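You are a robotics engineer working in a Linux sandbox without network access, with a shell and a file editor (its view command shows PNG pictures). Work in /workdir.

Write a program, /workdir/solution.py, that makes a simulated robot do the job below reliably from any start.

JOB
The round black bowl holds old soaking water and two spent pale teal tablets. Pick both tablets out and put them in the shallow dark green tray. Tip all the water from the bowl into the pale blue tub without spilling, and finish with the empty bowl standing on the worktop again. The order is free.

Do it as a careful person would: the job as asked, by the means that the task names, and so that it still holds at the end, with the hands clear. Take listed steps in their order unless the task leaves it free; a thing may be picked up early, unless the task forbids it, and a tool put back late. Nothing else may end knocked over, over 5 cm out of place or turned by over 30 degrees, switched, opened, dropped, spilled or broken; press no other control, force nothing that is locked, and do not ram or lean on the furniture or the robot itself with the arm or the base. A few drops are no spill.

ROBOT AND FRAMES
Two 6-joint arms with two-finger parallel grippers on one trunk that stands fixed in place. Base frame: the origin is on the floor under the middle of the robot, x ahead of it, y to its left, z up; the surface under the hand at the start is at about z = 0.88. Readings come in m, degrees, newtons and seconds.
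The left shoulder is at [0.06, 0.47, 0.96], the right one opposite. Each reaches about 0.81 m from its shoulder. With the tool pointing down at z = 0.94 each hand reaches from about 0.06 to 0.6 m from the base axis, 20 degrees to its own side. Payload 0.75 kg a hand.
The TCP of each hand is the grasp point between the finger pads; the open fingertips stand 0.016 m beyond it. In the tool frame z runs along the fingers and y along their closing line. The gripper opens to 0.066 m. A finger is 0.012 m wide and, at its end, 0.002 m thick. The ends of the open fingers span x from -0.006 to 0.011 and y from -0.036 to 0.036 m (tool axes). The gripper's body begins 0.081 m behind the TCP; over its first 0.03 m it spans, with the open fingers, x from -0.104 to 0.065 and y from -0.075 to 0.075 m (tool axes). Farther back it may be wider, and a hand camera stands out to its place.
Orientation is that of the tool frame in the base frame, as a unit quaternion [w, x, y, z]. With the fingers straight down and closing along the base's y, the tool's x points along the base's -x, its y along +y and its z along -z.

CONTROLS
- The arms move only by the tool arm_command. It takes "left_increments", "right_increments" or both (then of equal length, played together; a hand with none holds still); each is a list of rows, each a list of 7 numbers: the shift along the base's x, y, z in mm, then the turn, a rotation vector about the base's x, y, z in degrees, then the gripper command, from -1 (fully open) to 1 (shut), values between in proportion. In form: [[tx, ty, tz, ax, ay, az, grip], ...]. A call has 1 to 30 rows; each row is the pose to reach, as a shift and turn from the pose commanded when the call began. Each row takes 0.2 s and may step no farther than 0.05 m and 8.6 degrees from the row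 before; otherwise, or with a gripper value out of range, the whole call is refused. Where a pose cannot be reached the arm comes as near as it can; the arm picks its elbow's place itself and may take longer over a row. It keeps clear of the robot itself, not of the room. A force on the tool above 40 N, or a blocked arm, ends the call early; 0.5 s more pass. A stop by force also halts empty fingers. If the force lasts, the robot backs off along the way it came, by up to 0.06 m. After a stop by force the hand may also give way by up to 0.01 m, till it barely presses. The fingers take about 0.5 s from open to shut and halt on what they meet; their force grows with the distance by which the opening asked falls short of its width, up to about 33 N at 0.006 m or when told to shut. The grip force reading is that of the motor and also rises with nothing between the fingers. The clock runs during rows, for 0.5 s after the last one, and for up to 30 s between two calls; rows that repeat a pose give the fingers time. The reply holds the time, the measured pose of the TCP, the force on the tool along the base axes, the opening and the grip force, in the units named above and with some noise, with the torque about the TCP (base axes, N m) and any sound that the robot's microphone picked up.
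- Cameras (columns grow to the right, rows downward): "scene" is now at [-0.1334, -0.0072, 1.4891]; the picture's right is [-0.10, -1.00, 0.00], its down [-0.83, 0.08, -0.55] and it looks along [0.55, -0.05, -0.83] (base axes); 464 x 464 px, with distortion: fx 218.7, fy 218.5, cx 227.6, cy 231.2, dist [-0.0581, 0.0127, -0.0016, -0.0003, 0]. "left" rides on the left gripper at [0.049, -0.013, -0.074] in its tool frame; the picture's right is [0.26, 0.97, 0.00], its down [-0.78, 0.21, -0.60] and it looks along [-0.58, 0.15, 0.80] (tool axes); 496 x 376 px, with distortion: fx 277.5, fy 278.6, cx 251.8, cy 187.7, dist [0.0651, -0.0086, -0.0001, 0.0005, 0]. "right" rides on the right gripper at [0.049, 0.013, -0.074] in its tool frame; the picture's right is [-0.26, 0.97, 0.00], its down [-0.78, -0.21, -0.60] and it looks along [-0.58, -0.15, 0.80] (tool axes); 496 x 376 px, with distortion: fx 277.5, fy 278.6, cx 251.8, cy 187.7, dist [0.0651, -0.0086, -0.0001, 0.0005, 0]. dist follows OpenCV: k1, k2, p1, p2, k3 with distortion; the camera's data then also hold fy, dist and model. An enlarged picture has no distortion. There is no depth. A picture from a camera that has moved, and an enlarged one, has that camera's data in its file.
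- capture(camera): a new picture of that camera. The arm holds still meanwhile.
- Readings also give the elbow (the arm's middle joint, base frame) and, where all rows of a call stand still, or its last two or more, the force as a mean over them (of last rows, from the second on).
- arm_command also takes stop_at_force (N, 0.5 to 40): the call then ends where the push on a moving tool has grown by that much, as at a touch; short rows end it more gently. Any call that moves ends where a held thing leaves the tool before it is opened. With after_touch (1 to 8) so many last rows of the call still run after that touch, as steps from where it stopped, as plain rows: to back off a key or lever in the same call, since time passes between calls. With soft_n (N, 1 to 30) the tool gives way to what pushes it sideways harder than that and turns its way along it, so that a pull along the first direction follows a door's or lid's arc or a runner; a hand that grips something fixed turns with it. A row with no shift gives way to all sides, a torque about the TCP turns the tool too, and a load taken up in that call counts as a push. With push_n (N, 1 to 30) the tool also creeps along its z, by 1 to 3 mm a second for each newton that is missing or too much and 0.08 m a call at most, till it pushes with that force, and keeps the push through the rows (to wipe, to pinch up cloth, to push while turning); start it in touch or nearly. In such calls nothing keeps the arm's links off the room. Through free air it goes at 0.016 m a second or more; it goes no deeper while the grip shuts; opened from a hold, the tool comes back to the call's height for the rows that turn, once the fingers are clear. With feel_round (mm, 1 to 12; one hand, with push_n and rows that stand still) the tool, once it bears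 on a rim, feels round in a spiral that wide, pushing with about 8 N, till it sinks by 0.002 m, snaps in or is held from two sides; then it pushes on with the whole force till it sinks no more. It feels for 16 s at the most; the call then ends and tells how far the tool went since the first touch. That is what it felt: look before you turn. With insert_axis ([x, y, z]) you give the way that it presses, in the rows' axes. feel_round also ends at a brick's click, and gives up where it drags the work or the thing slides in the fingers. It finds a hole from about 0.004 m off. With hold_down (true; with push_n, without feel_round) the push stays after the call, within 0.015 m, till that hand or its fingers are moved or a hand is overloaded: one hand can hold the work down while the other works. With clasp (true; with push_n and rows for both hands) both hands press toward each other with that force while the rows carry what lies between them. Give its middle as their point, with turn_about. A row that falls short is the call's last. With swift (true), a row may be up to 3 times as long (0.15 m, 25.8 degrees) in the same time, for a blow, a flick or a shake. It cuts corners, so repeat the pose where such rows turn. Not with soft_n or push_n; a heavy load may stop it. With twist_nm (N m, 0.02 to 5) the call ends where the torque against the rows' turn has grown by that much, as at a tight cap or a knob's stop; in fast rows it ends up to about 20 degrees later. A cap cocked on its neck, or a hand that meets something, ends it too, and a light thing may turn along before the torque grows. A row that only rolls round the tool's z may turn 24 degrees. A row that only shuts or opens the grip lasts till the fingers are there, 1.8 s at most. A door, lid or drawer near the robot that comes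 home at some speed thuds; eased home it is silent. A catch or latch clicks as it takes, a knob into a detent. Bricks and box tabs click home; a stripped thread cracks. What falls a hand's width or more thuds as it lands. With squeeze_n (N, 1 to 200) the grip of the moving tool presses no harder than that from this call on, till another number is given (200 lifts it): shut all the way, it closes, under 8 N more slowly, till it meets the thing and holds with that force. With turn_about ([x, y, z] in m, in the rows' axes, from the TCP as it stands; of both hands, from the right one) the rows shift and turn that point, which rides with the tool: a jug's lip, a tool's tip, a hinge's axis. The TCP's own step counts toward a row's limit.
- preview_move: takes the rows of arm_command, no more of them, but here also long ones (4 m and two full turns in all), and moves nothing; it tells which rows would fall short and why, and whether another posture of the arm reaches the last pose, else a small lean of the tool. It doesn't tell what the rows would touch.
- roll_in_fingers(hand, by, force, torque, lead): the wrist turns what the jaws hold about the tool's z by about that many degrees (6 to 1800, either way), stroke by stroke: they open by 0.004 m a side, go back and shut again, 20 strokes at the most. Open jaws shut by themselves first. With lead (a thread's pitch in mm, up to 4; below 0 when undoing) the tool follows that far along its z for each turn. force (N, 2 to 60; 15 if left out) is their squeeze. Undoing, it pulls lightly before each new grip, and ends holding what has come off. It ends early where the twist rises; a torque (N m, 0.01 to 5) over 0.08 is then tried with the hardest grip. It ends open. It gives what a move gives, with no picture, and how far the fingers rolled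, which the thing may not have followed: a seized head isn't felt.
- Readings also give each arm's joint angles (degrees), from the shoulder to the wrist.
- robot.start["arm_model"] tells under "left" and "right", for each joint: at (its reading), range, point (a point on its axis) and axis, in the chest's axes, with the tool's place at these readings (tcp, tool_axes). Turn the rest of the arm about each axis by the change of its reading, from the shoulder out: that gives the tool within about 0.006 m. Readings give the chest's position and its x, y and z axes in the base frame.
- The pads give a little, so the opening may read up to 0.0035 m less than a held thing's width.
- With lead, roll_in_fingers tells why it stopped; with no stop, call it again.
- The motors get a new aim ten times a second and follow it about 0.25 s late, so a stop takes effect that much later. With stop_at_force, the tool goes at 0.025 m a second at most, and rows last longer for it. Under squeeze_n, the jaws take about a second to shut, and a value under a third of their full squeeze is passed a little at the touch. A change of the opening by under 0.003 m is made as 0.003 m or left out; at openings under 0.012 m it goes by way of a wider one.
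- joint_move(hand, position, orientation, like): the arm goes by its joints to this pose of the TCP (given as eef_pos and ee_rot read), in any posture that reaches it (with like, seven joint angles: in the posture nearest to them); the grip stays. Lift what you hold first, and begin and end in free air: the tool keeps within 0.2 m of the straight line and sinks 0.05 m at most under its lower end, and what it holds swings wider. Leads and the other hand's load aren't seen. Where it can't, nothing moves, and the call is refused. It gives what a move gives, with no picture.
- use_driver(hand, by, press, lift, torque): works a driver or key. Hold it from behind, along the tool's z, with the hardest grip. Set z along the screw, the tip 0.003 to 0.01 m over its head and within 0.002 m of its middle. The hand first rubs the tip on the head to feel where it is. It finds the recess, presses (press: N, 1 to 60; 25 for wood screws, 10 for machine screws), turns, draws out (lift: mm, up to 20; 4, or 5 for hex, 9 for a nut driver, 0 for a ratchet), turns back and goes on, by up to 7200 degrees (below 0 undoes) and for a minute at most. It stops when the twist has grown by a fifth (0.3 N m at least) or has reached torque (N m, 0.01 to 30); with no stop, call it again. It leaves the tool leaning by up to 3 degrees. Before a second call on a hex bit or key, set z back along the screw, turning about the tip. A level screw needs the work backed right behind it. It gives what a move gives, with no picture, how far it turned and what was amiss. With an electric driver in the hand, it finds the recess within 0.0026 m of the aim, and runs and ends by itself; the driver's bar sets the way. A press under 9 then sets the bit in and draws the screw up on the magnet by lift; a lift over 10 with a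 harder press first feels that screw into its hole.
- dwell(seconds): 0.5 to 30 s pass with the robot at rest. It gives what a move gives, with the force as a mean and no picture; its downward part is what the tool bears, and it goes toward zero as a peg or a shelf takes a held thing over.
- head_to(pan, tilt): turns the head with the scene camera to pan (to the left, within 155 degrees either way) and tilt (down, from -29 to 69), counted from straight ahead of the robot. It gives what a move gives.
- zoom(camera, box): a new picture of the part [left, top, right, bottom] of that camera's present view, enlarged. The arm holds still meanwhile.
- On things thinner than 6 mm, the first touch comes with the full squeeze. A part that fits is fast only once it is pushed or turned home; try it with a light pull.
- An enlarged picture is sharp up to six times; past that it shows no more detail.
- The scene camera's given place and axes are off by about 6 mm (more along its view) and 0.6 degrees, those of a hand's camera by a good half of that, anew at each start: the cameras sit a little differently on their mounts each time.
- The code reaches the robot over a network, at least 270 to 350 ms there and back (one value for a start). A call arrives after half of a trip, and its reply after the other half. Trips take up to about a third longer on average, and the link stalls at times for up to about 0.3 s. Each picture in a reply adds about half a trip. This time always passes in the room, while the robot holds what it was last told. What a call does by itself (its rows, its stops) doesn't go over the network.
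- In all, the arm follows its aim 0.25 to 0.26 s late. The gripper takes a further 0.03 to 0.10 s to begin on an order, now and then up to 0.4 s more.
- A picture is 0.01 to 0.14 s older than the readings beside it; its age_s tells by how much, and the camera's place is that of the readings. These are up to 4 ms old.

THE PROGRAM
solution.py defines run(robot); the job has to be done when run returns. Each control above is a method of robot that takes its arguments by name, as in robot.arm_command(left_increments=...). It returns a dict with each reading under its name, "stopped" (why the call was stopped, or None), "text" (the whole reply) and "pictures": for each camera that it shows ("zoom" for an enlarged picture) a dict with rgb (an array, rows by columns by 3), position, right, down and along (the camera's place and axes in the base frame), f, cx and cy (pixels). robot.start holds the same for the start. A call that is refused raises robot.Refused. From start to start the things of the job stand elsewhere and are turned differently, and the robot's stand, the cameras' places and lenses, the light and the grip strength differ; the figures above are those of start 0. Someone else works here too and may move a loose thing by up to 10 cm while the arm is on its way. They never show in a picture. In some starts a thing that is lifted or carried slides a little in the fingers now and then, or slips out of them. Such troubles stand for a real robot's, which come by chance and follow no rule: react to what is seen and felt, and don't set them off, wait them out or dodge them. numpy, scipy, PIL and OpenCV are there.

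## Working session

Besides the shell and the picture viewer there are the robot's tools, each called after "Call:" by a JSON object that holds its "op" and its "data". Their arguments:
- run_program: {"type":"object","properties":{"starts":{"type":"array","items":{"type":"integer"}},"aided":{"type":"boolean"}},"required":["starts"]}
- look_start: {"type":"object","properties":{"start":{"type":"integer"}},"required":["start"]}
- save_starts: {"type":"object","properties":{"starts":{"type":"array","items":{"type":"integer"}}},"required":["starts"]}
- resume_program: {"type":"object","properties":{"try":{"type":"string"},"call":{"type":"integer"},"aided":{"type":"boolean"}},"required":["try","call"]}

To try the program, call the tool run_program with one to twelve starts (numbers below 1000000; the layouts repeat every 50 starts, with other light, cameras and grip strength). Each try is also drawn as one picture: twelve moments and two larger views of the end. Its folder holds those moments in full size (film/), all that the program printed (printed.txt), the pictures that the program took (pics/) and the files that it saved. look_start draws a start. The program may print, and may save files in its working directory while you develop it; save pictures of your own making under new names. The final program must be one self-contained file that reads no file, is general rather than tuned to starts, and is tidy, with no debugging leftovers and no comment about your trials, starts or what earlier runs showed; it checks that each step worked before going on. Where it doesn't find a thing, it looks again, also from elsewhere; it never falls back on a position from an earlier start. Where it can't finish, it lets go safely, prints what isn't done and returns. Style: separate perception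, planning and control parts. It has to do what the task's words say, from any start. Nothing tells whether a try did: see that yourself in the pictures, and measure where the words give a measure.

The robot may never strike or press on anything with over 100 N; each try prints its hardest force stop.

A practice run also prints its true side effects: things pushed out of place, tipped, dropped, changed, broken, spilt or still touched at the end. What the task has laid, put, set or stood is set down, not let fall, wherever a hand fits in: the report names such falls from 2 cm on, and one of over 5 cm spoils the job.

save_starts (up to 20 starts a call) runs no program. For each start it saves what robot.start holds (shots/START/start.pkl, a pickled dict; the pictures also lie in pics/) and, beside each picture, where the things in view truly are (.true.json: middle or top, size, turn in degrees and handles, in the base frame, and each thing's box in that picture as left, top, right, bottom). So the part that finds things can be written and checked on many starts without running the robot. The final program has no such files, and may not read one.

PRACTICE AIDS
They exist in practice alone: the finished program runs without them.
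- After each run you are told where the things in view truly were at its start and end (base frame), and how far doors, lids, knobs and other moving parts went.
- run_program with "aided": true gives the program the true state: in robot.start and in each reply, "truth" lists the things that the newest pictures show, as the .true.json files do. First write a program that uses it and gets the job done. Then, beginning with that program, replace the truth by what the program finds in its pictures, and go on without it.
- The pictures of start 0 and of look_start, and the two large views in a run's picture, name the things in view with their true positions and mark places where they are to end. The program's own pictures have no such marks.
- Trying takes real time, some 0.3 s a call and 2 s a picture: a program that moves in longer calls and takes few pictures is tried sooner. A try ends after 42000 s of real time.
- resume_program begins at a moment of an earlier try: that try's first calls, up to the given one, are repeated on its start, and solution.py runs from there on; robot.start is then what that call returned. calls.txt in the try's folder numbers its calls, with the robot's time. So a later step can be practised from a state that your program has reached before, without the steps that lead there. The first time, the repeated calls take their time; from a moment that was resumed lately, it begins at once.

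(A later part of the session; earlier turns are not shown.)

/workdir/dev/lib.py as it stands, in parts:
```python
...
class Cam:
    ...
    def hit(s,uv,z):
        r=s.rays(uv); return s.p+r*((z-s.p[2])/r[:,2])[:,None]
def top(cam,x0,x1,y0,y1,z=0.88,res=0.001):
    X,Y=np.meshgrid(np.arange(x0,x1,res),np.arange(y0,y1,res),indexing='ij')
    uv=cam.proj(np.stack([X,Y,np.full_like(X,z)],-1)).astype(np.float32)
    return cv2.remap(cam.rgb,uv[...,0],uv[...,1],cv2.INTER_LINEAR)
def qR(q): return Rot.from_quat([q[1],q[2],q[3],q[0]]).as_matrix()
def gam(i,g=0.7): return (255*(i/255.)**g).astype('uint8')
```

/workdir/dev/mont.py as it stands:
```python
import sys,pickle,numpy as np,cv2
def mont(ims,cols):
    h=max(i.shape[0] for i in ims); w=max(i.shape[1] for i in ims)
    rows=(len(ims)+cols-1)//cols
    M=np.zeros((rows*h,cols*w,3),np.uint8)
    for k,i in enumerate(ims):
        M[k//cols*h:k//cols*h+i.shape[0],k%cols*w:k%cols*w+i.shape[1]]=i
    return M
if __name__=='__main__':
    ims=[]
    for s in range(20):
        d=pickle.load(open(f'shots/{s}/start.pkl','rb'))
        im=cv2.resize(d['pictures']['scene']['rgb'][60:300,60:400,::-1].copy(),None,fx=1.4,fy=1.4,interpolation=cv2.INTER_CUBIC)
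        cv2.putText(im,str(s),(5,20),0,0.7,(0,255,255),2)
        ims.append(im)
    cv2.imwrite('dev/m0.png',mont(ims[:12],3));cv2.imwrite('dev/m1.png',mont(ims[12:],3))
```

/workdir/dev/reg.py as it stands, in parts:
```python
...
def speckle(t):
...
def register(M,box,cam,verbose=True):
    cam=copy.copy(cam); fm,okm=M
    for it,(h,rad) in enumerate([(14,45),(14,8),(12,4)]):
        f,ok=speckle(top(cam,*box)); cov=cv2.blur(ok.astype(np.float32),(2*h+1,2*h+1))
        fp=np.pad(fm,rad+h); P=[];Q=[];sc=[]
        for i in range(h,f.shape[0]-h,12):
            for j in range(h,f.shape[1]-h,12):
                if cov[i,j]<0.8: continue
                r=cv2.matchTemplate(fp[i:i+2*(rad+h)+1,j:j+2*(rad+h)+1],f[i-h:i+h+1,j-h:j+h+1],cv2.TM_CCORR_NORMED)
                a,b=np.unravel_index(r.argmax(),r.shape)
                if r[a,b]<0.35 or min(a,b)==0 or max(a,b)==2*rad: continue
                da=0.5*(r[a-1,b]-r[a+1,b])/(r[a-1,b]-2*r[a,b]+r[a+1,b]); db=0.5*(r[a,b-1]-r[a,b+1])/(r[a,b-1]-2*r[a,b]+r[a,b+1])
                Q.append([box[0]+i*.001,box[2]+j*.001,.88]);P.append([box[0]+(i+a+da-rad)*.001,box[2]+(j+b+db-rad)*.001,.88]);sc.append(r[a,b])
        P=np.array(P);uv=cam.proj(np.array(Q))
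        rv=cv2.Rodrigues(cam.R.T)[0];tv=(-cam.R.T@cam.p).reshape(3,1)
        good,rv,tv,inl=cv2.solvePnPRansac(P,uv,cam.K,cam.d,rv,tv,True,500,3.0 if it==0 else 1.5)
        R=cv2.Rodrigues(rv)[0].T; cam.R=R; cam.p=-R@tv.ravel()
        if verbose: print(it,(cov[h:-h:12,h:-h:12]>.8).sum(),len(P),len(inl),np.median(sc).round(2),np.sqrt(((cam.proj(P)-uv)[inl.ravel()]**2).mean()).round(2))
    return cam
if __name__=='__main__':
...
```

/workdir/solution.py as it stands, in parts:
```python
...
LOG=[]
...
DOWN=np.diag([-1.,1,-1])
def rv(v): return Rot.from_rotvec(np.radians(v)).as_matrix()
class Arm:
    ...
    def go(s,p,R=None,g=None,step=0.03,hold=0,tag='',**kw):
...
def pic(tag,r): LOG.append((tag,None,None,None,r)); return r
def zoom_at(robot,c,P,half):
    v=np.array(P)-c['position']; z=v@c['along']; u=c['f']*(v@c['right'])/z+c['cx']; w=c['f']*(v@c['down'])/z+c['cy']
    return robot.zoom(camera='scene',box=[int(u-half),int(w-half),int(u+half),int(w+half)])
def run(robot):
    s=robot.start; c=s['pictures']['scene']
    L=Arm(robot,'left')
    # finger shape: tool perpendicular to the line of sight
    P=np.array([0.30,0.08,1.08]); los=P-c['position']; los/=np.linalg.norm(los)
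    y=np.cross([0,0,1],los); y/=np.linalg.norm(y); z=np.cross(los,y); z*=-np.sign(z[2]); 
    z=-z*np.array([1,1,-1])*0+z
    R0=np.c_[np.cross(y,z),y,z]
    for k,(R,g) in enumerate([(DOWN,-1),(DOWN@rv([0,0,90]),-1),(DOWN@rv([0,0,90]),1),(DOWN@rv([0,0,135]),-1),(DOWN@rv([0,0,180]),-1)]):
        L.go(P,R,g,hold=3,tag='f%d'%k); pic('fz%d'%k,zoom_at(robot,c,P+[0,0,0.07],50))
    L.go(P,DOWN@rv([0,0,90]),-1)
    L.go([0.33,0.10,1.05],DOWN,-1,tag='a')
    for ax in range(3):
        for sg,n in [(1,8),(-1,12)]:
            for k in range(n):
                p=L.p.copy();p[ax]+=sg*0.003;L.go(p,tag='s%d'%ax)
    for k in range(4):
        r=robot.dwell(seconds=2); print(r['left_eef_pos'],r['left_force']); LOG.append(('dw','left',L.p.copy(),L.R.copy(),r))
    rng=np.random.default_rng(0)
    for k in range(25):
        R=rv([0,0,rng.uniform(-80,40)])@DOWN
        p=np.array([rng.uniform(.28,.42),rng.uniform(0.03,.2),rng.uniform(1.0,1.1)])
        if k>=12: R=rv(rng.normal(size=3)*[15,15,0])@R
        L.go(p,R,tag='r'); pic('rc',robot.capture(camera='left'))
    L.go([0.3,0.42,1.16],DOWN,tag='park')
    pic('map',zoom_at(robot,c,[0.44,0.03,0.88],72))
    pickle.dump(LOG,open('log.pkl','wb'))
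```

```bash
cd /workdir/dev && cat > kin.py <<'E'
from lib import *
class Kin:
    def __init__(s,start,h):
        m=start['arm_model'][h]; idx=[0,1,3,4,5,6]; s.idx=idx
        s.q0=np.radians(m['at'])[idx]; s.lim=np.radians(m['range'])[idx]
        s.pt=np.array(m['point'])[idx]+[0,0,0.96]; a=np.array(m['axis'])[idx]; s.ax=a/np.linalg.norm(a,axis=1)[:,None]
        s.tcp=np.array(m['tcp'])+[0,0,.96]; u,_,vt=np.linalg.svd(np.array(m['tool_axes']).T); s.R0=u@vt
    def fk(s,q):
        R=np.eye(3);t=np.zeros(3);A=[];P=[]
        for a,p,d in zip(s.ax,s.pt,q-s.q0):
            A.append(R@a);P.append(R@p+t)
            r=Rot.from_rotvec(a*d).as_matrix(); t=t+R@(p-r@p); R=R@r
        tcp=R@s.tcp+t; A=np.array(A);P=np.array(P)
        return tcp,R@s.R0,np.r_[np.cross(A,tcp-P).T,A.T]
    def ik(s,p,R,q):
        for i in range(30):
            a,B,J=s.fk(q); e=np.r_[p-a,Rot.from_matrix(R@B.T).as_rotvec()]
            if np.abs(e).max()<1e-6:break
            q=q+np.linalg.solve(J.T@J+1e-6*np.eye(6),J.T@e)
        return q
E
cat > t2.py <<'E'
from kin import *
from reg import *
np.set_printoptions(suppress=True,linewidth=200)
L=pickle.load(open('../runs/003_start0/log.pkl','rb')); s0=pickle.load(open('../shots/0/start.pkl','rb'))
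K=Kin(s0,'left'); last=None
for tag,h,p,R,r in L:
    if h is None: continue
    q=np.radians(r['left_joint angles'])[K.idx]; a,B,J=K.fk(q); m=np.array(r['left_eef_pos'])
    qc=K.ik(p,R,q); qm=K.ik(m,qR(r['left_ee_rot']),q)
    if tag in('s0','s1','s2','a','dw') or tag=='r' :
        tau=J.T@np.r_[r['left_force'],r['left_ft_torque']]
        print(tag,'fkerr %.1f'%(np.linalg.norm(a-m)*1000),'err',((m-p)*1000).round(1),'qc-q',np.degrees(qc-qm).round(2),'dq',None if last is None else np.degrees(qm-last).round(1), tau.round(2))
    last=qm
    if 'stretched' in r['text'] or 'short' in r['text']: print(r['text'][-300:]); break
ims=[gam(r['pictures']['zoom']['rgb'][...,::-1],.6) for t,h,p,R,r in L if t.startswith('fz') or t=='map']
cv2.imwrite('v.png',mont(ims,3))
E
python t2.py | awk 'NR<25 || (NR>40&&NR<82)'
```

```text
a fkerr 0.5 err [ -1.6  -1.7 -11.2] qc-q [-0.29 -1.15 -0.39  0.   -0.02  0.29] dq [-3.9 -1.1  8.5 -1.  -7.6 85.7] [ 0.44 -1.51 -6.18  0.29 -4.2  -0.02]
s0 fkerr 0.2 err [ -1.9   0.4 -11.1] qc-q [-0.13 -0.64 -1.16 -0.06  0.33 -0.25] dq [-0.5 -0.1  0.1  0.1 -0.1  0.2] [ 0.46  2.28  1.33  0.12 -0.29  0.08]
s0 fkerr 0.4 err [-2.   1.5 -9.3] qc-q [-0.06 -0.1  -1.63 -0.07  0.68 -0.18] dq [-0.4 -0.1 -0.2  0.  -0.1 -0.4] [0.58 3.18 4.1  0.14 1.47 0.03]
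s0 fkerr 0.6 err [-2.4  1.8 -4.6] qc-q [-0.1   0.32 -1.38 -0.    0.49 -0.22] dq [-0.2  0.  -0.9 -0.1  0.4 -0.3] [0.63 3.03 5.25 0.14 2.58 0.06]
s0 fkerr 0.5 err [-3.   1.6 -0.7] qc-q [-0.14  0.7  -1.22 -0.09  0.45 -0.26] dq [-0.3  0.1 -0.8  0.1  0.3 -0.3] [0.46 2.75 6.12 0.07 3.56 0.04]
s0 fkerr 0.3 err [-3.1  1.7  0.6] qc-q [-0.12  0.92 -1.32 -0.14  0.58 -0.13] dq [-0.3  0.2 -0.6  0.   0.1 -0.4] [ 0.05  2.    5.77 -0.08  3.68  0.06]
s0 fkerr 0.6 err [-3.5  1.8  1.1] qc-q [-0.14  0.99 -1.34 -0.14  0.53 -0.16] dq [-0.3  0.4 -0.7  0.   0.3 -0.3] [0.55 2.15 6.09 0.14 3.9  0.03]
s0 fkerr 0.5 err [-3.8  2.6  0.2] qc-q [-0.11  1.23 -1.89 -0.14  0.84 -0.12] dq [-0.3  0.2 -0.2  0.  -0.  -0.3] [0.49 2.83 6.46 0.13 3.89 0.03]
s0 fkerr 0.1 err [-3.5  2.6  0.9] qc-q [-0.08  1.17 -1.68 -0.14  0.69 -0.21] dq [-0.3  0.5 -0.9  0.   0.4 -0.2] [0.58 2.27 6.05 0.12 3.89 0.  ]
s0 fkerr 0.6 err [-0.4  2.5  0.9] qc-q [ 0.21  0.67 -0.89 -0.14  0.4   0.08] dq [-0.   0.  -0.1 -0.   0.  -0. ] [-0.11 -2.22 -2.93 -0.15 -1.24 -0.02]
s0 fkerr 0.3 err [ 0.5  2.4 -1.9] qc-q [ 0.31  0.18 -0.66 -0.2   0.17  0.18] dq [ 0.2  0.   0.5  0.1 -0.   0.2] [-0.72 -1.96 -4.06 -0.41 -2.25 -0.03]
s0 fkerr 0.2 err [ 1.1  1.5 -5.4] qc-q [ 0.28 -0.2  -0.73 -0.15  0.37  0.15] dq [ 0.3 -0.1  0.8 -0.  -0.5  0.3] [-0.39 -1.99 -4.99 -0.29 -3.01 -0.03]
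s0 fkerr 0.4 err [ 0.9  1.3 -9.7] qc-q [ 0.26 -0.73 -0.73 -0.17  0.18  0.13] dq [ 0.3  0.1  0.7  0.  -0.1  0.3] [-0.29 -1.71 -6.24 -0.2  -4.29 -0.02]
s0 fkerr 0.7 err [  1.9   1.  -11.7] qc-q [ 0.32 -1.1  -0.54 -0.13  0.11  0.19] dq [ 0.2 -0.1  0.5 -0.  -0.2  0.2] [-0.49 -1.6  -6.49 -0.22 -4.5   0.02]
s0 fkerr 0.5 err [  1.9   1.7 -10.8] qc-q [ 0.37 -0.98 -0.56 -0.13  0.01  0.25] dq [ 0.2 -0.5  0.7  0.  -0.1  0.2] [-0.5  -1.25 -6.07 -0.27 -4.31 -0.02]
s0 fkerr 0.3 err [  2.5   2.1 -11. ] qc-q [ 0.47 -0.99 -0.6  -0.14  0.05  0.23] dq [ 0.2 -0.4  0.7  0.  -0.3  0.3] [-0.67 -1.25 -6.13 -0.38 -4.31 -0.03]
s0 fkerr 0.3 err [  2.3   1.3 -10.5] qc-q [ 0.39 -1.11 -0.31 -0.15 -0.11  0.27] dq [ 0.4 -0.3  0.4  0.  -0.1  0.3] [-0.16 -1.24 -6.36 -0.15 -4.49 -0.06]
s0 fkerr 0.2 err [  1.6   1.  -10.5] qc-q [ 0.31 -1.07 -0.38 -0.16 -0.08  0.18] dq [ 0.4 -0.5  0.7  0.  -0.2  0.4] [-0.36 -1.5  -6.19 -0.22 -4.17 -0.04]
s0 fkerr 0.9 err [  2.    0.6 -10.7] qc-q [ 0.32 -1.19 -0.24 -0.17 -0.1   0.19] dq [ 0.3 -0.3  0.5  0.  -0.2  0.3] [-0.83 -0.93 -5.84 -0.38 -4.19 -0.03]
s0 fkerr 0.5 err [  2.1   0.8 -10.3] qc-q [ 0.35 -1.17 -0.2  -0.17 -0.16  0.22] dq [ 0.3 -0.4  0.6  0.  -0.1  0.3] [-0.2  -1.29 -6.06 -0.08 -4.12 -0.02]
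s0 fkerr 0.2 err [  2.    0.3 -10.1] qc-q [ 0.3  -1.13 -0.24 -0.16 -0.01  0.17] dq [ 0.4 -0.4  0.6 -0.  -0.4  0.4] [-0.38 -1.09 -6.11 -0.19 -4.27 -0.02]
s1 fkerr 0.7 err [ 0.  -0.4 -9.2] qc-q [ 0.04 -1.01 -0.25 -0.16 -0.11 -0.08] dq [ 0.  -0.7  0.8  0.  -0.2  0. ] [ 0.4  -1.31 -5.96  0.18 -3.97  0.02]
s1 fkerr 0.5 err [-1.1 -1.9 -9.7] qc-q [-0.19 -1.14 -0.16 -0.16 -0.07 -0.31] dq [ 0.  -0.4  0.7  0.  -0.3  0. ] [ 0.16 -0.96 -5.82  0.03 -4.03  0.05]
s1 fkerr 0.4 err [-0.2 -1.  -9.8] qc-q [ 0.01 -1.14 -0.19 -0.24 -0.11 -0.12] dq [-0.4 -0.5  0.8  0.1 -0.2 -0.4] [ 0.37 -1.39 -5.91  0.16 -3.8   0.03]
s1 fkerr 0.3 err [-2.2  4.4  0.4] qc-q [ 0.21  1.31 -1.93 -0.29  0.84  0.18] dq [ 0.3  0.6 -0.9  0.1  0.2  0.2] [-0.1   2.52  6.44 -0.06  3.84 -0.04]
s2 fkerr 0.3 err [-2.   3.8 -0.2] qc-q [ 0.16  1.11 -1.75 -0.22  0.76  0.13] dq [ 0.   0.3 -0.9 -0.1  0.7  0. ] [-0.25  2.18  6.15 -0.14  3.81 -0.06]
s2 fkerr 0.6 err [-1.9  3.7  0.1] qc-q [ 0.16  1.08 -1.65 -0.22  0.69  0.14] dq [-0.   0.1 -0.8  0.   0.7 -0. ] [-0.06  2.52  6.08 -0.07  3.59 -0.02]
s2 fkerr 0.2 err [-1.4  3.5  0.1] qc-q [ 0.2   0.99 -1.5  -0.23  0.64  0.17] dq [-0.   0.2 -0.9  0.   0.7 -0. ] [-0.11  2.    5.79 -0.05  3.68 -0.04]
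s2 fkerr 0.3 err [-1.8  3.7 -0.1] qc-q [ 0.17  1.1  -1.71 -0.23  0.74  0.14] dq [ 0.  -0.  -0.5  0.   0.5  0. ] [-0.47  2.24  5.85 -0.23  3.61 -0.03]
s2 fkerr 0.6 err [-1.6  2.9  0.5] qc-q [ 0.16  0.98 -1.42 -0.29  0.66  0.12] dq [ 0.   0.2 -1.1  0.1  0.7  0. ] [-0.58  2.53  6.21 -0.29  3.79 -0.04]
s2 fkerr 0.4 err [-1.5  2.9  0.7] qc-q [ 0.15  0.88 -1.23 -0.23  0.48  0.11] dq [ 0.   0.2 -1.  -0.1  0.8  0. ] [ 0.66  2.11  5.66  0.25  3.58 -0.02]
s2 fkerr 0.6 err [-1.3  2.3  0.5] qc-q [ 0.11  0.89 -1.28 -0.2   0.68  0.08] dq [ 0.   0.1 -0.7 -0.   0.5  0. ] [-0.21  2.95  6.44 -0.11  3.86 -0.03]
s2 fkerr 0.7 err [-1.6  2.7  0.5] qc-q [ 0.12  0.88 -1.27 -0.23  0.52  0.08] dq [-0.   0.1 -0.8  0.   0.8 -0. ] [-0.57  2.73  6.25 -0.26  3.84 -0.01]
s2 fkerr 0.6 err [-1.2  2.   3.8] qc-q [ 0.09  0.8  -0.51 -0.16  0.15  0.06] dq [ 0.  -0.1  0.  -0.1 -0.3  0. ] [-0.42 -2.98 -3.11 -0.17 -0.83 -0.02]
s2 fkerr 0.4 err [-1.   1.8  3.5] qc-q [ 0.13  0.69 -0.39 -0.26  0.08  0.09] dq [-0.  -0.   0.7  0.1 -0.6 -0. ] [-0.5  -2.68 -3.18 -0.19 -1.04  0.02]
s2 fkerr 0.2 err [-1.1  1.5  2.4] qc-q [ 0.07  0.61 -0.48 -0.2   0.16  0.04] dq [ 0.1 -0.   0.9 -0.1 -0.7  0. ] [ 0.53 -2.48 -3.47  0.2  -1.4  -0.02]
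s2 fkerr 0.3 err [-1.1  1.8 -0.3] qc-q [ 0.09  0.42 -0.7  -0.19  0.16  0.07] dq [-0.   0.1  1.  -0.  -0.6 -0. ] [-0.16 -2.38 -3.98 -0.08 -1.89 -0.01]
s2 fkerr 0.6 err [-0.5  1.   0.8] qc-q [ 0.09  0.27 -0.26 -0.16  0.02  0.07] dq [ 0.   0.   0.3 -0.  -0.5  0. ] [-0.08 -2.38 -3.71 -0.02 -1.67  0.02]
s2 fkerr 0.7 err [-1.1  1.5 -0.9] qc-q [ 0.09  0.23 -0.53 -0.22  0.01  0.06] dq [ 0.  -0.1  1.   0.1 -0.6  0. ] [ 0.2  -2.44 -4.19  0.07 -2.01  0.  ]
s2 fkerr 0.2 err [-0.7  1.1 -2.1] qc-q [ 0.1   0.13 -0.6  -0.22  0.19 -0.04] dq [-0.   0.   0.8 -0.  -0.8  0.1] [ 0.09 -2.17 -4.33  0.05 -2.27  0.  ]
s2 fkerr 0.4 err [-0.4  0.9 -1.9] qc-q [ 0.12  0.04 -0.42 -0.22  0.1  -0.02] dq [-0.   0.   0.5 -0.  -0.5 -0. ] [-0.5  -1.87 -3.95 -0.2  -2.11  0.  ]
s2 fkerr 0.3 err [-1.1  1.3 -3.3] qc-q [ 0.06  0.02 -0.67 -0.19  0.1  -0.07] dq [ 0.1 -0.1  0.9 -0.  -0.6  0.1] [-0.34 -2.03 -4.43 -0.16 -2.41 -0.03]
s2 fkerr 0.2 err [-0.8  1.1 -3.8] qc-q [ 0.05 -0.13 -0.53 -0.12  0.02 -0.08] dq [ 0.   0.1  0.5 -0.1 -0.5  0. ] [ 0.07 -1.33 -4.4   0.04 -2.75 -0.  ]
s2 fkerr 0.1 err [-0.9  1.3 -4.7] qc-q [ 0.05 -0.08 -0.78 -0.12  0.22 -0.07] dq [-0.  -0.1  0.9 -0.  -0.8 -0. ] [-0.16 -1.47 -4.67 -0.06 -2.88 -0.  ]
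s2 fkerr 0.2 err [-0.9  1.4 -4.6] qc-q [ 0.06 -0.07 -0.77 -0.12  0.21 -0.06] dq [-0.  -0.1  0.6 -0.  -0.6 -0. ] [-0.07 -1.91 -4.66 -0.05 -2.62  0.  ]
dw fkerr 0.6 err [-0.9  1.6 -5. ] qc-q [ 0.07 -0.03 -0.91 -0.12  0.31 -0.05] dq [-0.  -0.   0.1 -0.  -0.1 -0. ] [ 0.3  -1.3  -3.93  0.14 -2.38  0.03]
dw fkerr 0.3 err [-1.2  1.8 -5. ] qc-q [ 0.1  -0.   -0.95 -0.22  0.26 -0.03] dq [-0.  -0.   0.   0.1  0.1 -0. ] [ 0.52 -0.91 -2.64  0.23 -1.54  0.01]
dw fkerr 0.8 err [-1.2  1.9 -5. ] qc-q [ 0.1   0.01 -0.98 -0.22  0.27 -0.02] dq [-0. -0.  0. -0. -0. -0.] [ 0.46 -0.34 -2.    0.19 -1.32 -0.01]
dw fkerr 0.8 err [-1.2  2.  -5. ] qc-q [ 0.07  0.08 -1.09 -0.12  0.37 -0.05] dq [ 0.  -0.1  0.1 -0.1 -0.1  0. ] [-0.02 -0.54 -1.91  0.02 -1.17 -0.01]
r fkerr 0.2 err [-2.2  6.7 -0.4] qc-q [ 0.23  1.58 -2.7  -0.13  0.91  0.1 ] dq [ 3.1  8.5 -7.6  0.  -1.4 -0.4] [0.05 2.2  6.15 0.14 4.64 0.04]
r fkerr 0.1 err [ -0.5  -1.  -12.5] qc-q [-0.13 -0.4  -1.81  0.01  1.06  0.33] dq [-14.8  -0.5 -10.5  -0.1  11.9   5.8] [ 0.32  3.58  3.92  0.25  1.56 -0.04]
r fkerr 0.5 err [ -1.4  -0.7 -11.8] qc-q [ 0.05 -1.43 -0.05 -0.53 -0.36 -0.2 ] dq [ -3.6  -6.1  23.7   0.5 -16.9 -35.3] [ 0.49 -0.89 -6.01  0.14 -4.15  0.03]
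r fkerr 0.4 err [ 2.3  1.4 -5.1] qc-q [ 0.31 -0.78  0.04  0.17 -0.19  0.33] dq [ 13.7 -15.8  18.2  -0.7  -3.3  51. ] [-0.01 -0.67 -5.11 -0.05 -3.05 -0.03]
r fkerr 0.6 err [-4.4  2.5  1.6] qc-q [-0.28  1.25 -1.72  0.1   0.53  0.  ] dq [ -1.2  19.8 -35.2   0.1  14.4  -0.8] [0.51 2.74 6.28 0.23 4.19 0.01]
r fkerr 0.5 err [ 2.3  0.4 -6.9] qc-q [ 0.8  -1.55  0.75 -1.01 -1.19  0.24] dq [  0.1 -16.3  21.8   1.1  -3.5 -99.2] [-0.48 -0.67 -5.02 -0.25 -3.53  0.08]
r fkerr 0.4 err [ -1.   -0.3 -10.5] qc-q [ 0.1  -0.73 -1.09 -0.47  0.24  0.65] dq [-8.6 -3.9 -0.5 -0.5  4.  60.8] [ 0.25  3.3   2.8   0.1  -0.19 -0.01]
r fkerr 0.5 err [-2.8  7.3  0.8] qc-q [ 0.51  1.36 -1.87 -0.25  0.27  0.47] dq [ 1.  10.2 -5.1 -0.2 -6.5 10. ] [-0.29  2.12  5.81 -0.26  3.86 -0.02]
r fkerr 0.9 err [-2.   3.8 -0. ] qc-q [ 0.53  0.32 -0.52 -0.94 -0.61 -0.14] dq [  1.4   7.1  -9.2   0.6   2.7 -64. ] [-0.26  2.51  6.33 -0.09  3.9   0.04]
r fkerr 0.5 err [  1.1  -0.6 -10.4] qc-q [ 0.37 -1.69  0.52 -0.76 -0.76  0.91] dq [-8.2 -4.9  8.7 -0.2 -2.6 32.7] [ 0.78 -0.97 -5.65  0.38 -3.81 -0.07]
r fkerr 0.5 err [ 1.3  2.  -8. ] qc-q [ 0.57 -0.75 -0.45 -0.58 -0.    0.42] dq [12.5 -4.   5.8 -0.2 -2.5 23.5] [-0.16 -0.92 -5.76  0.06 -3.68  0.02]
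r fkerr 0.3 err [-4.2  2.7 -0.3] qc-q [ 0.04  3.07 -5.86 -0.61  2.6  -0.84] dq [ -2.1  32.2 -61.9   0.   28.7 -22.9] [0.38 0.26 1.56 0.07 2.5  0.02]
.1
right_joint angles: [0.0, -19.1, 0.0, 90.6, 0.0, 109.1, 0.1]
right_elbow: [0.0179, -0.4699, 1.2629]
left joints allow a turn about the tool's z of: [190.0, -150.0]
```

View /workdir/dev/v.png

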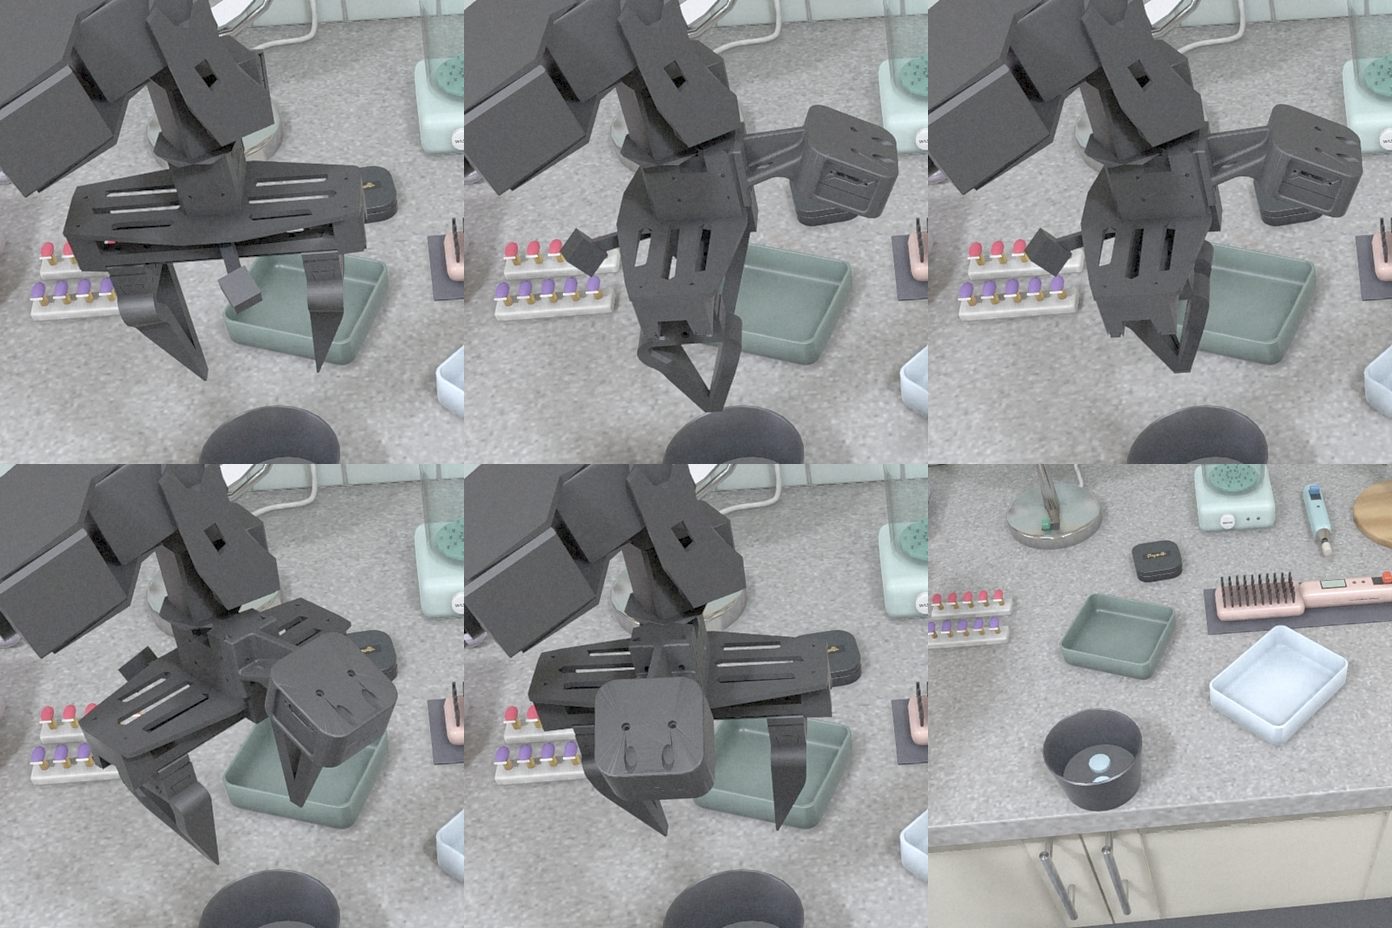

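```bash
cd /workdir/dev && python - <<'E'
import re
s=open('reg.py').read()
a=s.index("        rv=cv2.Rodrigues(cam.R.T)"); b=s.index("    return cam")
s=s[:a]+'''        Q=np.array(Q)
        if it==0:
            H,inl=cv2.estimateAffine2D(Q[:,:2]*1000,P[:,:2]*1000,ransacReprojThreshold=3.0); inl=inl.ravel()>0
        else: inl=np.ones(len(P),bool)
        c0=copy.copy(cam)
        def res(x):
            cam.p=c0.p+x[:3];cam.R=Rot.from_rotvec(x[3:]).as_matrix()@c0.R
            return ((cam.hit(uv[inl],.88)-P[inl])[:,:2]*1000).ravel()
        o=least_squares(res,np.zeros(6),loss='cauchy',f_scale=0.4,x_scale=0.01); e=np.linalg.norm(res(o.x).reshape(-1,2),axis=1)
        cam.info=(len(P),int((e<1).sum()),np.median(sc).round(2),np.median(e).round(2))
        if verbose: print(it,cam.info)
'''+s[b:]
open('reg.py','w').write(s)
E
cat > t3.py <<'E'
from kin import *
from reg import *
np.set_printoptions(suppress=True,linewidth=200)
L=pickle.load(open('../runs/003_start0/log.pkl','rb'))
S=Cam(L[-1][4]['pictures']['zoom']); b=(0.22,0.75,-0.25,0.35); M=speckle(top(S,*b))
o=np.array([-.049,.013,.074]); ct=np.array([[.26,.97,0],[-.78,.21,-.6],[-.58,.15,.8]])@o
for k,(tag,h,p,R,r) in enumerate(L):
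    if tag!='rc':continue
    m=L[k-1][4]; H=Cam(r['pictures']['left'])
    try: T=register(M,b,H,False)
    except Exception as e: print('fail');continue
    w=np.degrees(Rot.from_matrix(T.R@H.R.T).as_rotvec()); Rm=qR(m['left_ee_rot']); d=(T.p+T.R@ct-H.p-H.R@ct)*1000
    print(np.array(m['left_joint angles'])[[0,1,3,4,5,6]].round(0),'drot',w.round(1),'tool',(w@Rm).round(1),'dtcp',d.round(1),'tool',(d@Rm).round(1),[float(x) for x in T.info])
E
python t3.py
cd .. && python - <<'E'
s=open('solution.py').read()
a=s.index("    # finger shape")
s=s[:a]+'''    P=np.array([0.34,0.12,1.05]); los=P-c['position']; los/=np.linalg.norm(los)
    y=np.cross([0,0,1],los); y/=np.linalg.norm(y); z=np.cross(los,y); z*=-np.sign(z[2])
    # tool lying in the picture plane, pointing to the right and down
    z=-y*np.cos(.5)+z*np.sin(.5); x=-los; R0=np.c_[x,np.cross(z,x),z]
    for k,(a,g) in enumerate([(0,-1),(0,0),(0,1),(-45,-1),(-90,-1),(-90,1),(-135,-1),(45,-1),(90,-1)]):
        L.go(P,R0@rv([0,0,a]),g,hold=4,tag='f%d'%k); pic('fz%d'%k,zoom_at(robot,c,P-z*0.04,39))
    L.go([0.42,0.25,1.03],DOWN,-1)
    for g in [-1,-0.5,0,0.5,1]:
        L.go([0.38,0.25,1.0],DOWN,g,hold=5,tag='g'); pic('gc',robot.capture(camera='left'))
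    pickle.dump(LOG,open('log.pkl','wb'))
'''
open('solution.py','w').write(s)
E
```

```text
[59. 29. 59.  0. 92. 56.] drot [-0.8  2.6 -0.8] tool [1.  2.6 0.8] dtcp [-0.7 -0.1 -5.2] tool [ 0.6 -0.1  5.2] [270.0, 269.0, 0.9100000262260437, 0.14]
[ 44.  29.  49.   0. 104.  61.] drot [-1.7  2.4 -1.3] tool [0.9 2.8 1.3] dtcp [-2.8 -0.5 -6.5] tool [2.8 0.3 6.5] [426.0, 426.0, 0.9300000071525574, 0.16]
[41. 22. 73.  1. 87. 26.] drot [-1.8  2.2 -0.5] tool [2.3 1.7 0.6] dtcp [-4.9 -4.2 -5.3] tool [ 3.5 -5.3  5.4] [292.0, 288.0, 0.9399999976158142, 0.15]
[54.  7. 91. -0. 83. 77.] drot [-1.2  2.7 -0.4] tool [0.  3.  0.4] dtcp [-1.3 -2.3 -5.3] tool [ 2.1 -1.7  5.3] [301.0, 301.0, 0.9200000166893005, 0.1]
[53. 26. 56. -0. 98. 76.] drot [-1.2  2.7 -1.1] tool [0.  2.9 1.1] dtcp [-1.3  0.9 -5.5] tool [0.8 1.3 5.5] [387.0, 384.0, 0.9100000262260437, 0.15]
[ 53.  10.  77.   1.  94. -23.] drot [-1.4  2.2 -0.6] tool [ 2.5 -0.8  0.7] dtcp [-7.  -3.8 -7. ] tool [-2.1 -7.5  7.2] [229.0, 225.0, 0.8899999856948853, 0.16]
[44.  6. 77.  0. 98. 38.] drot [-1.7  2.3 -1.1] tool [2.  2.1 1.2] dtcp [-3.9 -4.4 -7.8] tool [ 3.1 -4.9  7.9] [467.0, 466.0, 0.9100000262260437, 0.18]
[46. 17. 72.  0. 92. 48.] drot [-1.6  2.4 -0.8] tool [1.5 2.5 0.8] dtcp [-3.5 -3.  -6.1] tool [ 3.5 -2.9  6.1] [403.0, 400.0, 0.9300000071525574, 0.14]
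[ 47.  24.  62.   1.  95. -16.] drot [-1.6  2.1 -0.7] tool [ 2.6 -0.5  0.8] dtcp [-6.8 -2.8 -6.5] tool [ 0.5 -7.2  6.7] [255.0, 250.0, 0.8700000047683716, 0.23]
[39. 19. 72.  1. 92. 17.] drot [-1.9  2.1 -0.7] tool [2.6 1.2 0.8] dtcp [-5.4 -4.7 -6.3] tool [ 3.  -6.3  6.5] [353.0, 333.0, 0.9300000071525574, 0.23]
[51. 15. 77.  1. 89. 40.] drot [-1.3  2.5 -0.6] tool [1.7 2.2 0.7] dtcp [-3.  -2.9 -6. ] tool [ 2.2 -3.4  6. ] [417.0, 417.0, 0.8999999761581421, 0.21]
[ 49.  47.  16.   1. 118.  17.] drot [-1.3  2.  -1.8] tool [2.1 1.  1.8] dtcp [-4.1  0.3 -6.9] tool [ 3.6 -1.9  6.9] [363.0, 361.0, 0.8999999761581421, 0.25]
[ 39.  26.  63.   7. 101. -29.] drot [-2.3  1.7 -0.5] tool [ 2.4 -1.4  1. ] dtcp [-9.2 -4.3 -4.2] tool [-1.2 -9.1  6. ] [161.0, 157.0, 0.8799999952316284, 0.12]
[ 45.   4.  94.   4.  72. -17.] drot [-1.5  1.8 -0.1] tool [ 2.3 -0.5 -0.3] dtcp [-5.6 -5.8 -5.7] tool [-1.3 -7.6  6.1] [212.0, 204.0, 0.800000011920929, 0.27]
[ 50.  39.  34.   2. 125. -15.] drot [-1.8  2.3 -1.2] tool [ 2.3 -0.5  2. ] dtcp [-7.2 -0.2 -6.4] tool [ 0.7 -5.8  7.6] [236.0, 236.0, 0.9399999976158142, 0.14]
[ 27.  11.  87.  27.  92. -36.] drot [-2.9  0.7 -0.1] tool [ 2.1 -2.   0.8] dtcp [-6.2 -8.5  0.6] tool [-4.2 -8.6  4.4] [216.0, 205.0, 0.8299999833106995, 0.22]
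[ 57.   5.  91. -23.  85.  96.] drot [-0.5  3.1  0.2] tool [-1.4  2.8  0.3] dtcp [-1.5  0.7 -8.5] tool [4.  1.5 7.5] [164.0, 164.0, 0.9399999976158142, 0.08]
[ 55.  10.  95. -33.  83.  70.] drot [-0.4  3.   0.9] tool [-0.2  3.1  0.3] dtcp [-2.8  0.2 -9.9] tool [ 6.9 -2.3  7.2] [121.0, 119.0, 0.9100000262260437, 0.1]
[ 30.  13.  70.  13. 102. -42.] drot [-2.6  1.1 -0.6] tool [ 1.9 -2.   0.9] dtcp [-9.8 -6.6 -5.1] tool [-3.  -9.9  7.7] [399.0, 391.0, 0.8299999833106995, 0.27]
[ 63.  30.  49. -24. 112.  75.] drot [-0.4  3.4 -0.6] tool [-0.4  3.1  1.7] dtcp [-0.1  2.6 -9. ] tool [ 2.5 -0.1  9. ] [340.0, 336.0, 0.8799999952316284, 0.15]
[42. 14. 81. 24. 57. 14.] drot [-1.5  1.  -0.2] tool [ 1.7  0.4 -0.6] dtcp [-0.6 -2.7 -1.9] tool [ 0.4 -1.4  3.1] [200.0, 195.0, 0.8199999928474426, 0.22]
[ 33.  16.  69.  29.  94. -37.] drot [-2.6  0.8 -0.7] tool [ 1.8 -1.9  1. ] dtcp [-7.3 -4.7 -0.9] tool [-1.3 -7.3  4.7] [185.0, 178.0, 0.8500000238418579, 0.19]
[ 54. -13. 115. -27.  58.  27.] drot [-0.2  2.   0.7] tool [ 1.   1.7 -0.9] dtcp [ -2.3  -4.  -10.9] tool [ 4.2 -7.3  8.3] [366.0, 336.0, 0.7799999713897705, 0.24]
[ 64.  -4. 104. -18.  55.  20.] drot [-0.   1.9  0.4] tool [ 1.2  1.2 -0.9] dtcp [-0.9 -1.7 -9.3] tool [ 3.8 -3.1  8.1] [289.0, 270.0, 0.8500000238418579, 0.23]
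[ 45.  12.  77.   1. 103.   2.] drot [-2.   2.4 -0.6] tool [2.9 0.4 1.2] dtcp [-6.7 -5.5 -6.5] tool [-0.4 -8.5  6.7] [283.0, 282.0, 0.9399999976158142, 0.28]
```

Call:
{"op": "run_program", "data": {"starts": [0], "aided": true}}

```text
start 0: the program ran to its end; ended at 51 s after 29 calls; force stops 0; side effects: none; picture: runs/004_start0/film.png
truly, at the start (base frame, m): cleaning tablet middle [0.317, 0.102, 0.888], turned -173.0 degrees; spent battery tray middle [0.547, 0.082, 0.895], turned 158.0 degrees; cleaning tablet middle [0.349, 0.106, 0.888], turned -173.0 degrees; tint bowl middle [0.333, 0.104, 0.91], turned -173.0 degrees; detergent tablet tub middle [0.44, -0.108, 0.897], turned -45.0 degrees; brush cup middle [0.448, -0.53, 0.928], turned 0.0 degrees; powder brush middle [0.42, -0.65, 0.888], turned 0.0 degrees; powder brush middle [0.42, -0.685, 0.888], turned 0.0 degrees; comb middle [0.583, -0.45, 0.883], turned -90.0 degrees; press-on nail holder middle [0.578, 0.28, 0.894], turned -90.0 degrees
truly, at the end (base frame, m): spent battery tray middle [0.547, 0.082, 0.895], turned 158.0 degrees; cleaning tablet middle [0.349, 0.106, 0.888], turned -173.0 degrees; tint bowl middle [0.333, 0.104, 0.91], turned -173.0 degrees; detergent tablet tub middle [0.44, -0.108, 0.897], turned -45.0 degrees; press-on nail holder middle [0.578, 0.28, 0.894], turned -90.0 degrees; nail lamp start button middle [0.593, 0.415, 0.968], slid to -0.0 (shut 0.0, open 0.003); press-on nail holder middle [0.633, 0.28, 0.894], turned -90.0 degrees; brush cup middle [0.448, -0.53, 0.928], turned 0.0 degrees; nail lamp middle [0.623, 0.46, 0.922], turned -90.0 degrees; powder brush middle [0.42, -0.65, 0.888], turned 0.0 degrees; powder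 brush middle [0.42, -0.685, 0.888], turned 0.0 degrees; comb middle [0.583, -0.45, 0.883], turned -90.0 degrees; powder compact lid middle [0.703, 0.03, 0.895], turned to -0.0 degrees (shut 0.0, open 125.0); powder compact middle [0.703, 0.03, 0.885], turned -82.0 degrees; make-up mirror switch middle [0.78, 0.186, 0.908], slid to 0.0 (shut 0.0, open 0.013); nail polish cap middle [0.596, 0.615, 0.936], turned -63.0 degrees
truly, parts that move: nail lamp start button slides from 0 (shut) to 3 (open) mm: -0 at the start, -0 to -0 on the way, -0 at the end; powder compact lid turns from 0 (shut) to 125 (open) degrees: -0 at the start, -0 to -0 on the way, -0 at the end; make-up mirror switch slides from 0 (shut) to 13 (open) mm: 0 at the start, 0 to 0 on the way, 0 at the end
f0 [0.34 0.12 1.05] [0.3375, 0.1217, 1.0537] [2.9, -0.9, 6.0] [29.2, 1.0, 0.0, 115.3, 80.1, 59.2, 26.4] None
f1 [0.34 0.12 1.05] [0.3372, 0.1218, 1.0531] [2.3, 0.0, 4.9] [29.2, 1.0, 0.0, 115.5, 80.1, 59.2, 26.4] None
f2 [0.34 0.12 1.05] [0.3379, 0.122, 1.0519] [0.6, 0.8, 4.3] [29.1, 1.1, 0.0, 115.6, 80.3, 59.0, 26.2] None
f3 [0.34 0.12 1.05] [0.3367, 0.1231, 1.0492] [-3.1, 3.9, -2.0] [29.1, 1.1, 0.0, 115.6, 79.1, 59.0, 72.3] None
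f4 [0.34 0.12 1.05] [0.3367, 0.1233, 1.0499] [-8.4, 5.9, -2.2] [29.1, 1.1, 0.0, 114.9, 77.9, 59.4, 118.4] None
f5 [0.34 0.12 1.05] [0.3368, 0.1231, 1.051] [-11.5, 5.1, -2.9] [29.1, 1.1, 0.0, 114.8, 77.8, 59.5, 118.5] None
f6 [0.34 0.12 1.05] [0.3362, 0.1229, 1.051] [-12.6, 4.5, -1.9] [29.1, 1.4, 0.0, 114.4, 77.5, 60.2, 163.4] None
f7 [0.34 0.12 1.05] [0.3373, 0.122, 1.0514] [-6.0, 1.7, 0.1] [29.0, 1.5, 0.0, 115.6, 80.7, 59.8, -19.0] None
f8 [0.34 0.12 1.05] [0.3359, 0.1228, 1.051] [-10.0, 2.6, -1.0] [28.7, 1.8, 0.0, 115.3, 80.2, 60.9, -63.5] None
 [0.42 0.25 1.03] [0.4172, 0.254, 1.0316] [-14.2, 8.8, -8.4] [30.8, 11.2, 0.0, 81.0, 0.8, 87.6, 30.5] None
g [0.38 0.25 1.  ] [0.3793, 0.2527, 0.9935] [12.5, -7.6, 3.2] [33.9, 7.0, 0.0, 94.0, 0.6, 80.1, 34.0] None
g [0.38 0.25 1.  ] [0.3793, 0.2527, 0.9935] [13.4, -7.9, 2.1] [33.9, 6.9, 0.0, 94.1, 0.6, 80.0, 34.0] None
g [0.38 0.25 1.  ] [0.3791, 0.2528, 0.9937] [4.7, -2.2, -4.1] [33.9, 6.9, 0.0, 94.1, 0.6, 80.0, 34.0] None
g [0.38 0.25 1.  ] [0.3793, 0.2526, 0.9941] [1.7, -2.5, -3.6] [33.9, 6.8, 0.0, 94.1, 0.6, 80.0, 34.0] None
g [0.38 0.25 1.  ] [0.3792, 0.2526, 0.9944] [7.4, -4.2, -0.1] [33.9, 6.8, 0.0, 94.1, 0.6, 80.0, 34.0] None
```

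```bash
cd /workdir/dev
cat > t4.py <<'E'
from lib import *
L=pickle.load(open('../runs/004_start0/log.pkl','rb'))
ims=[gam(r['pictures']['zoom']['rgb'][...,::-1],.55) for t,h,p,R,r in L if t.startswith('fz')]
cv2.imwrite('v.png',mont(ims,3))
ims=[gam(r['pictures']['left']['rgb'][...,::-1],.55) for t,h,p,R,r in L if t=='gc']
cv2.imwrite('v2.png',mont(ims,3))
print([r['left_finger_gap'] for t,h,p,R,r in L if t=='g'])
E
python t4.py
```

```text
[0.0659, 0.05, 0.033, 0.0169, 0.0]
```

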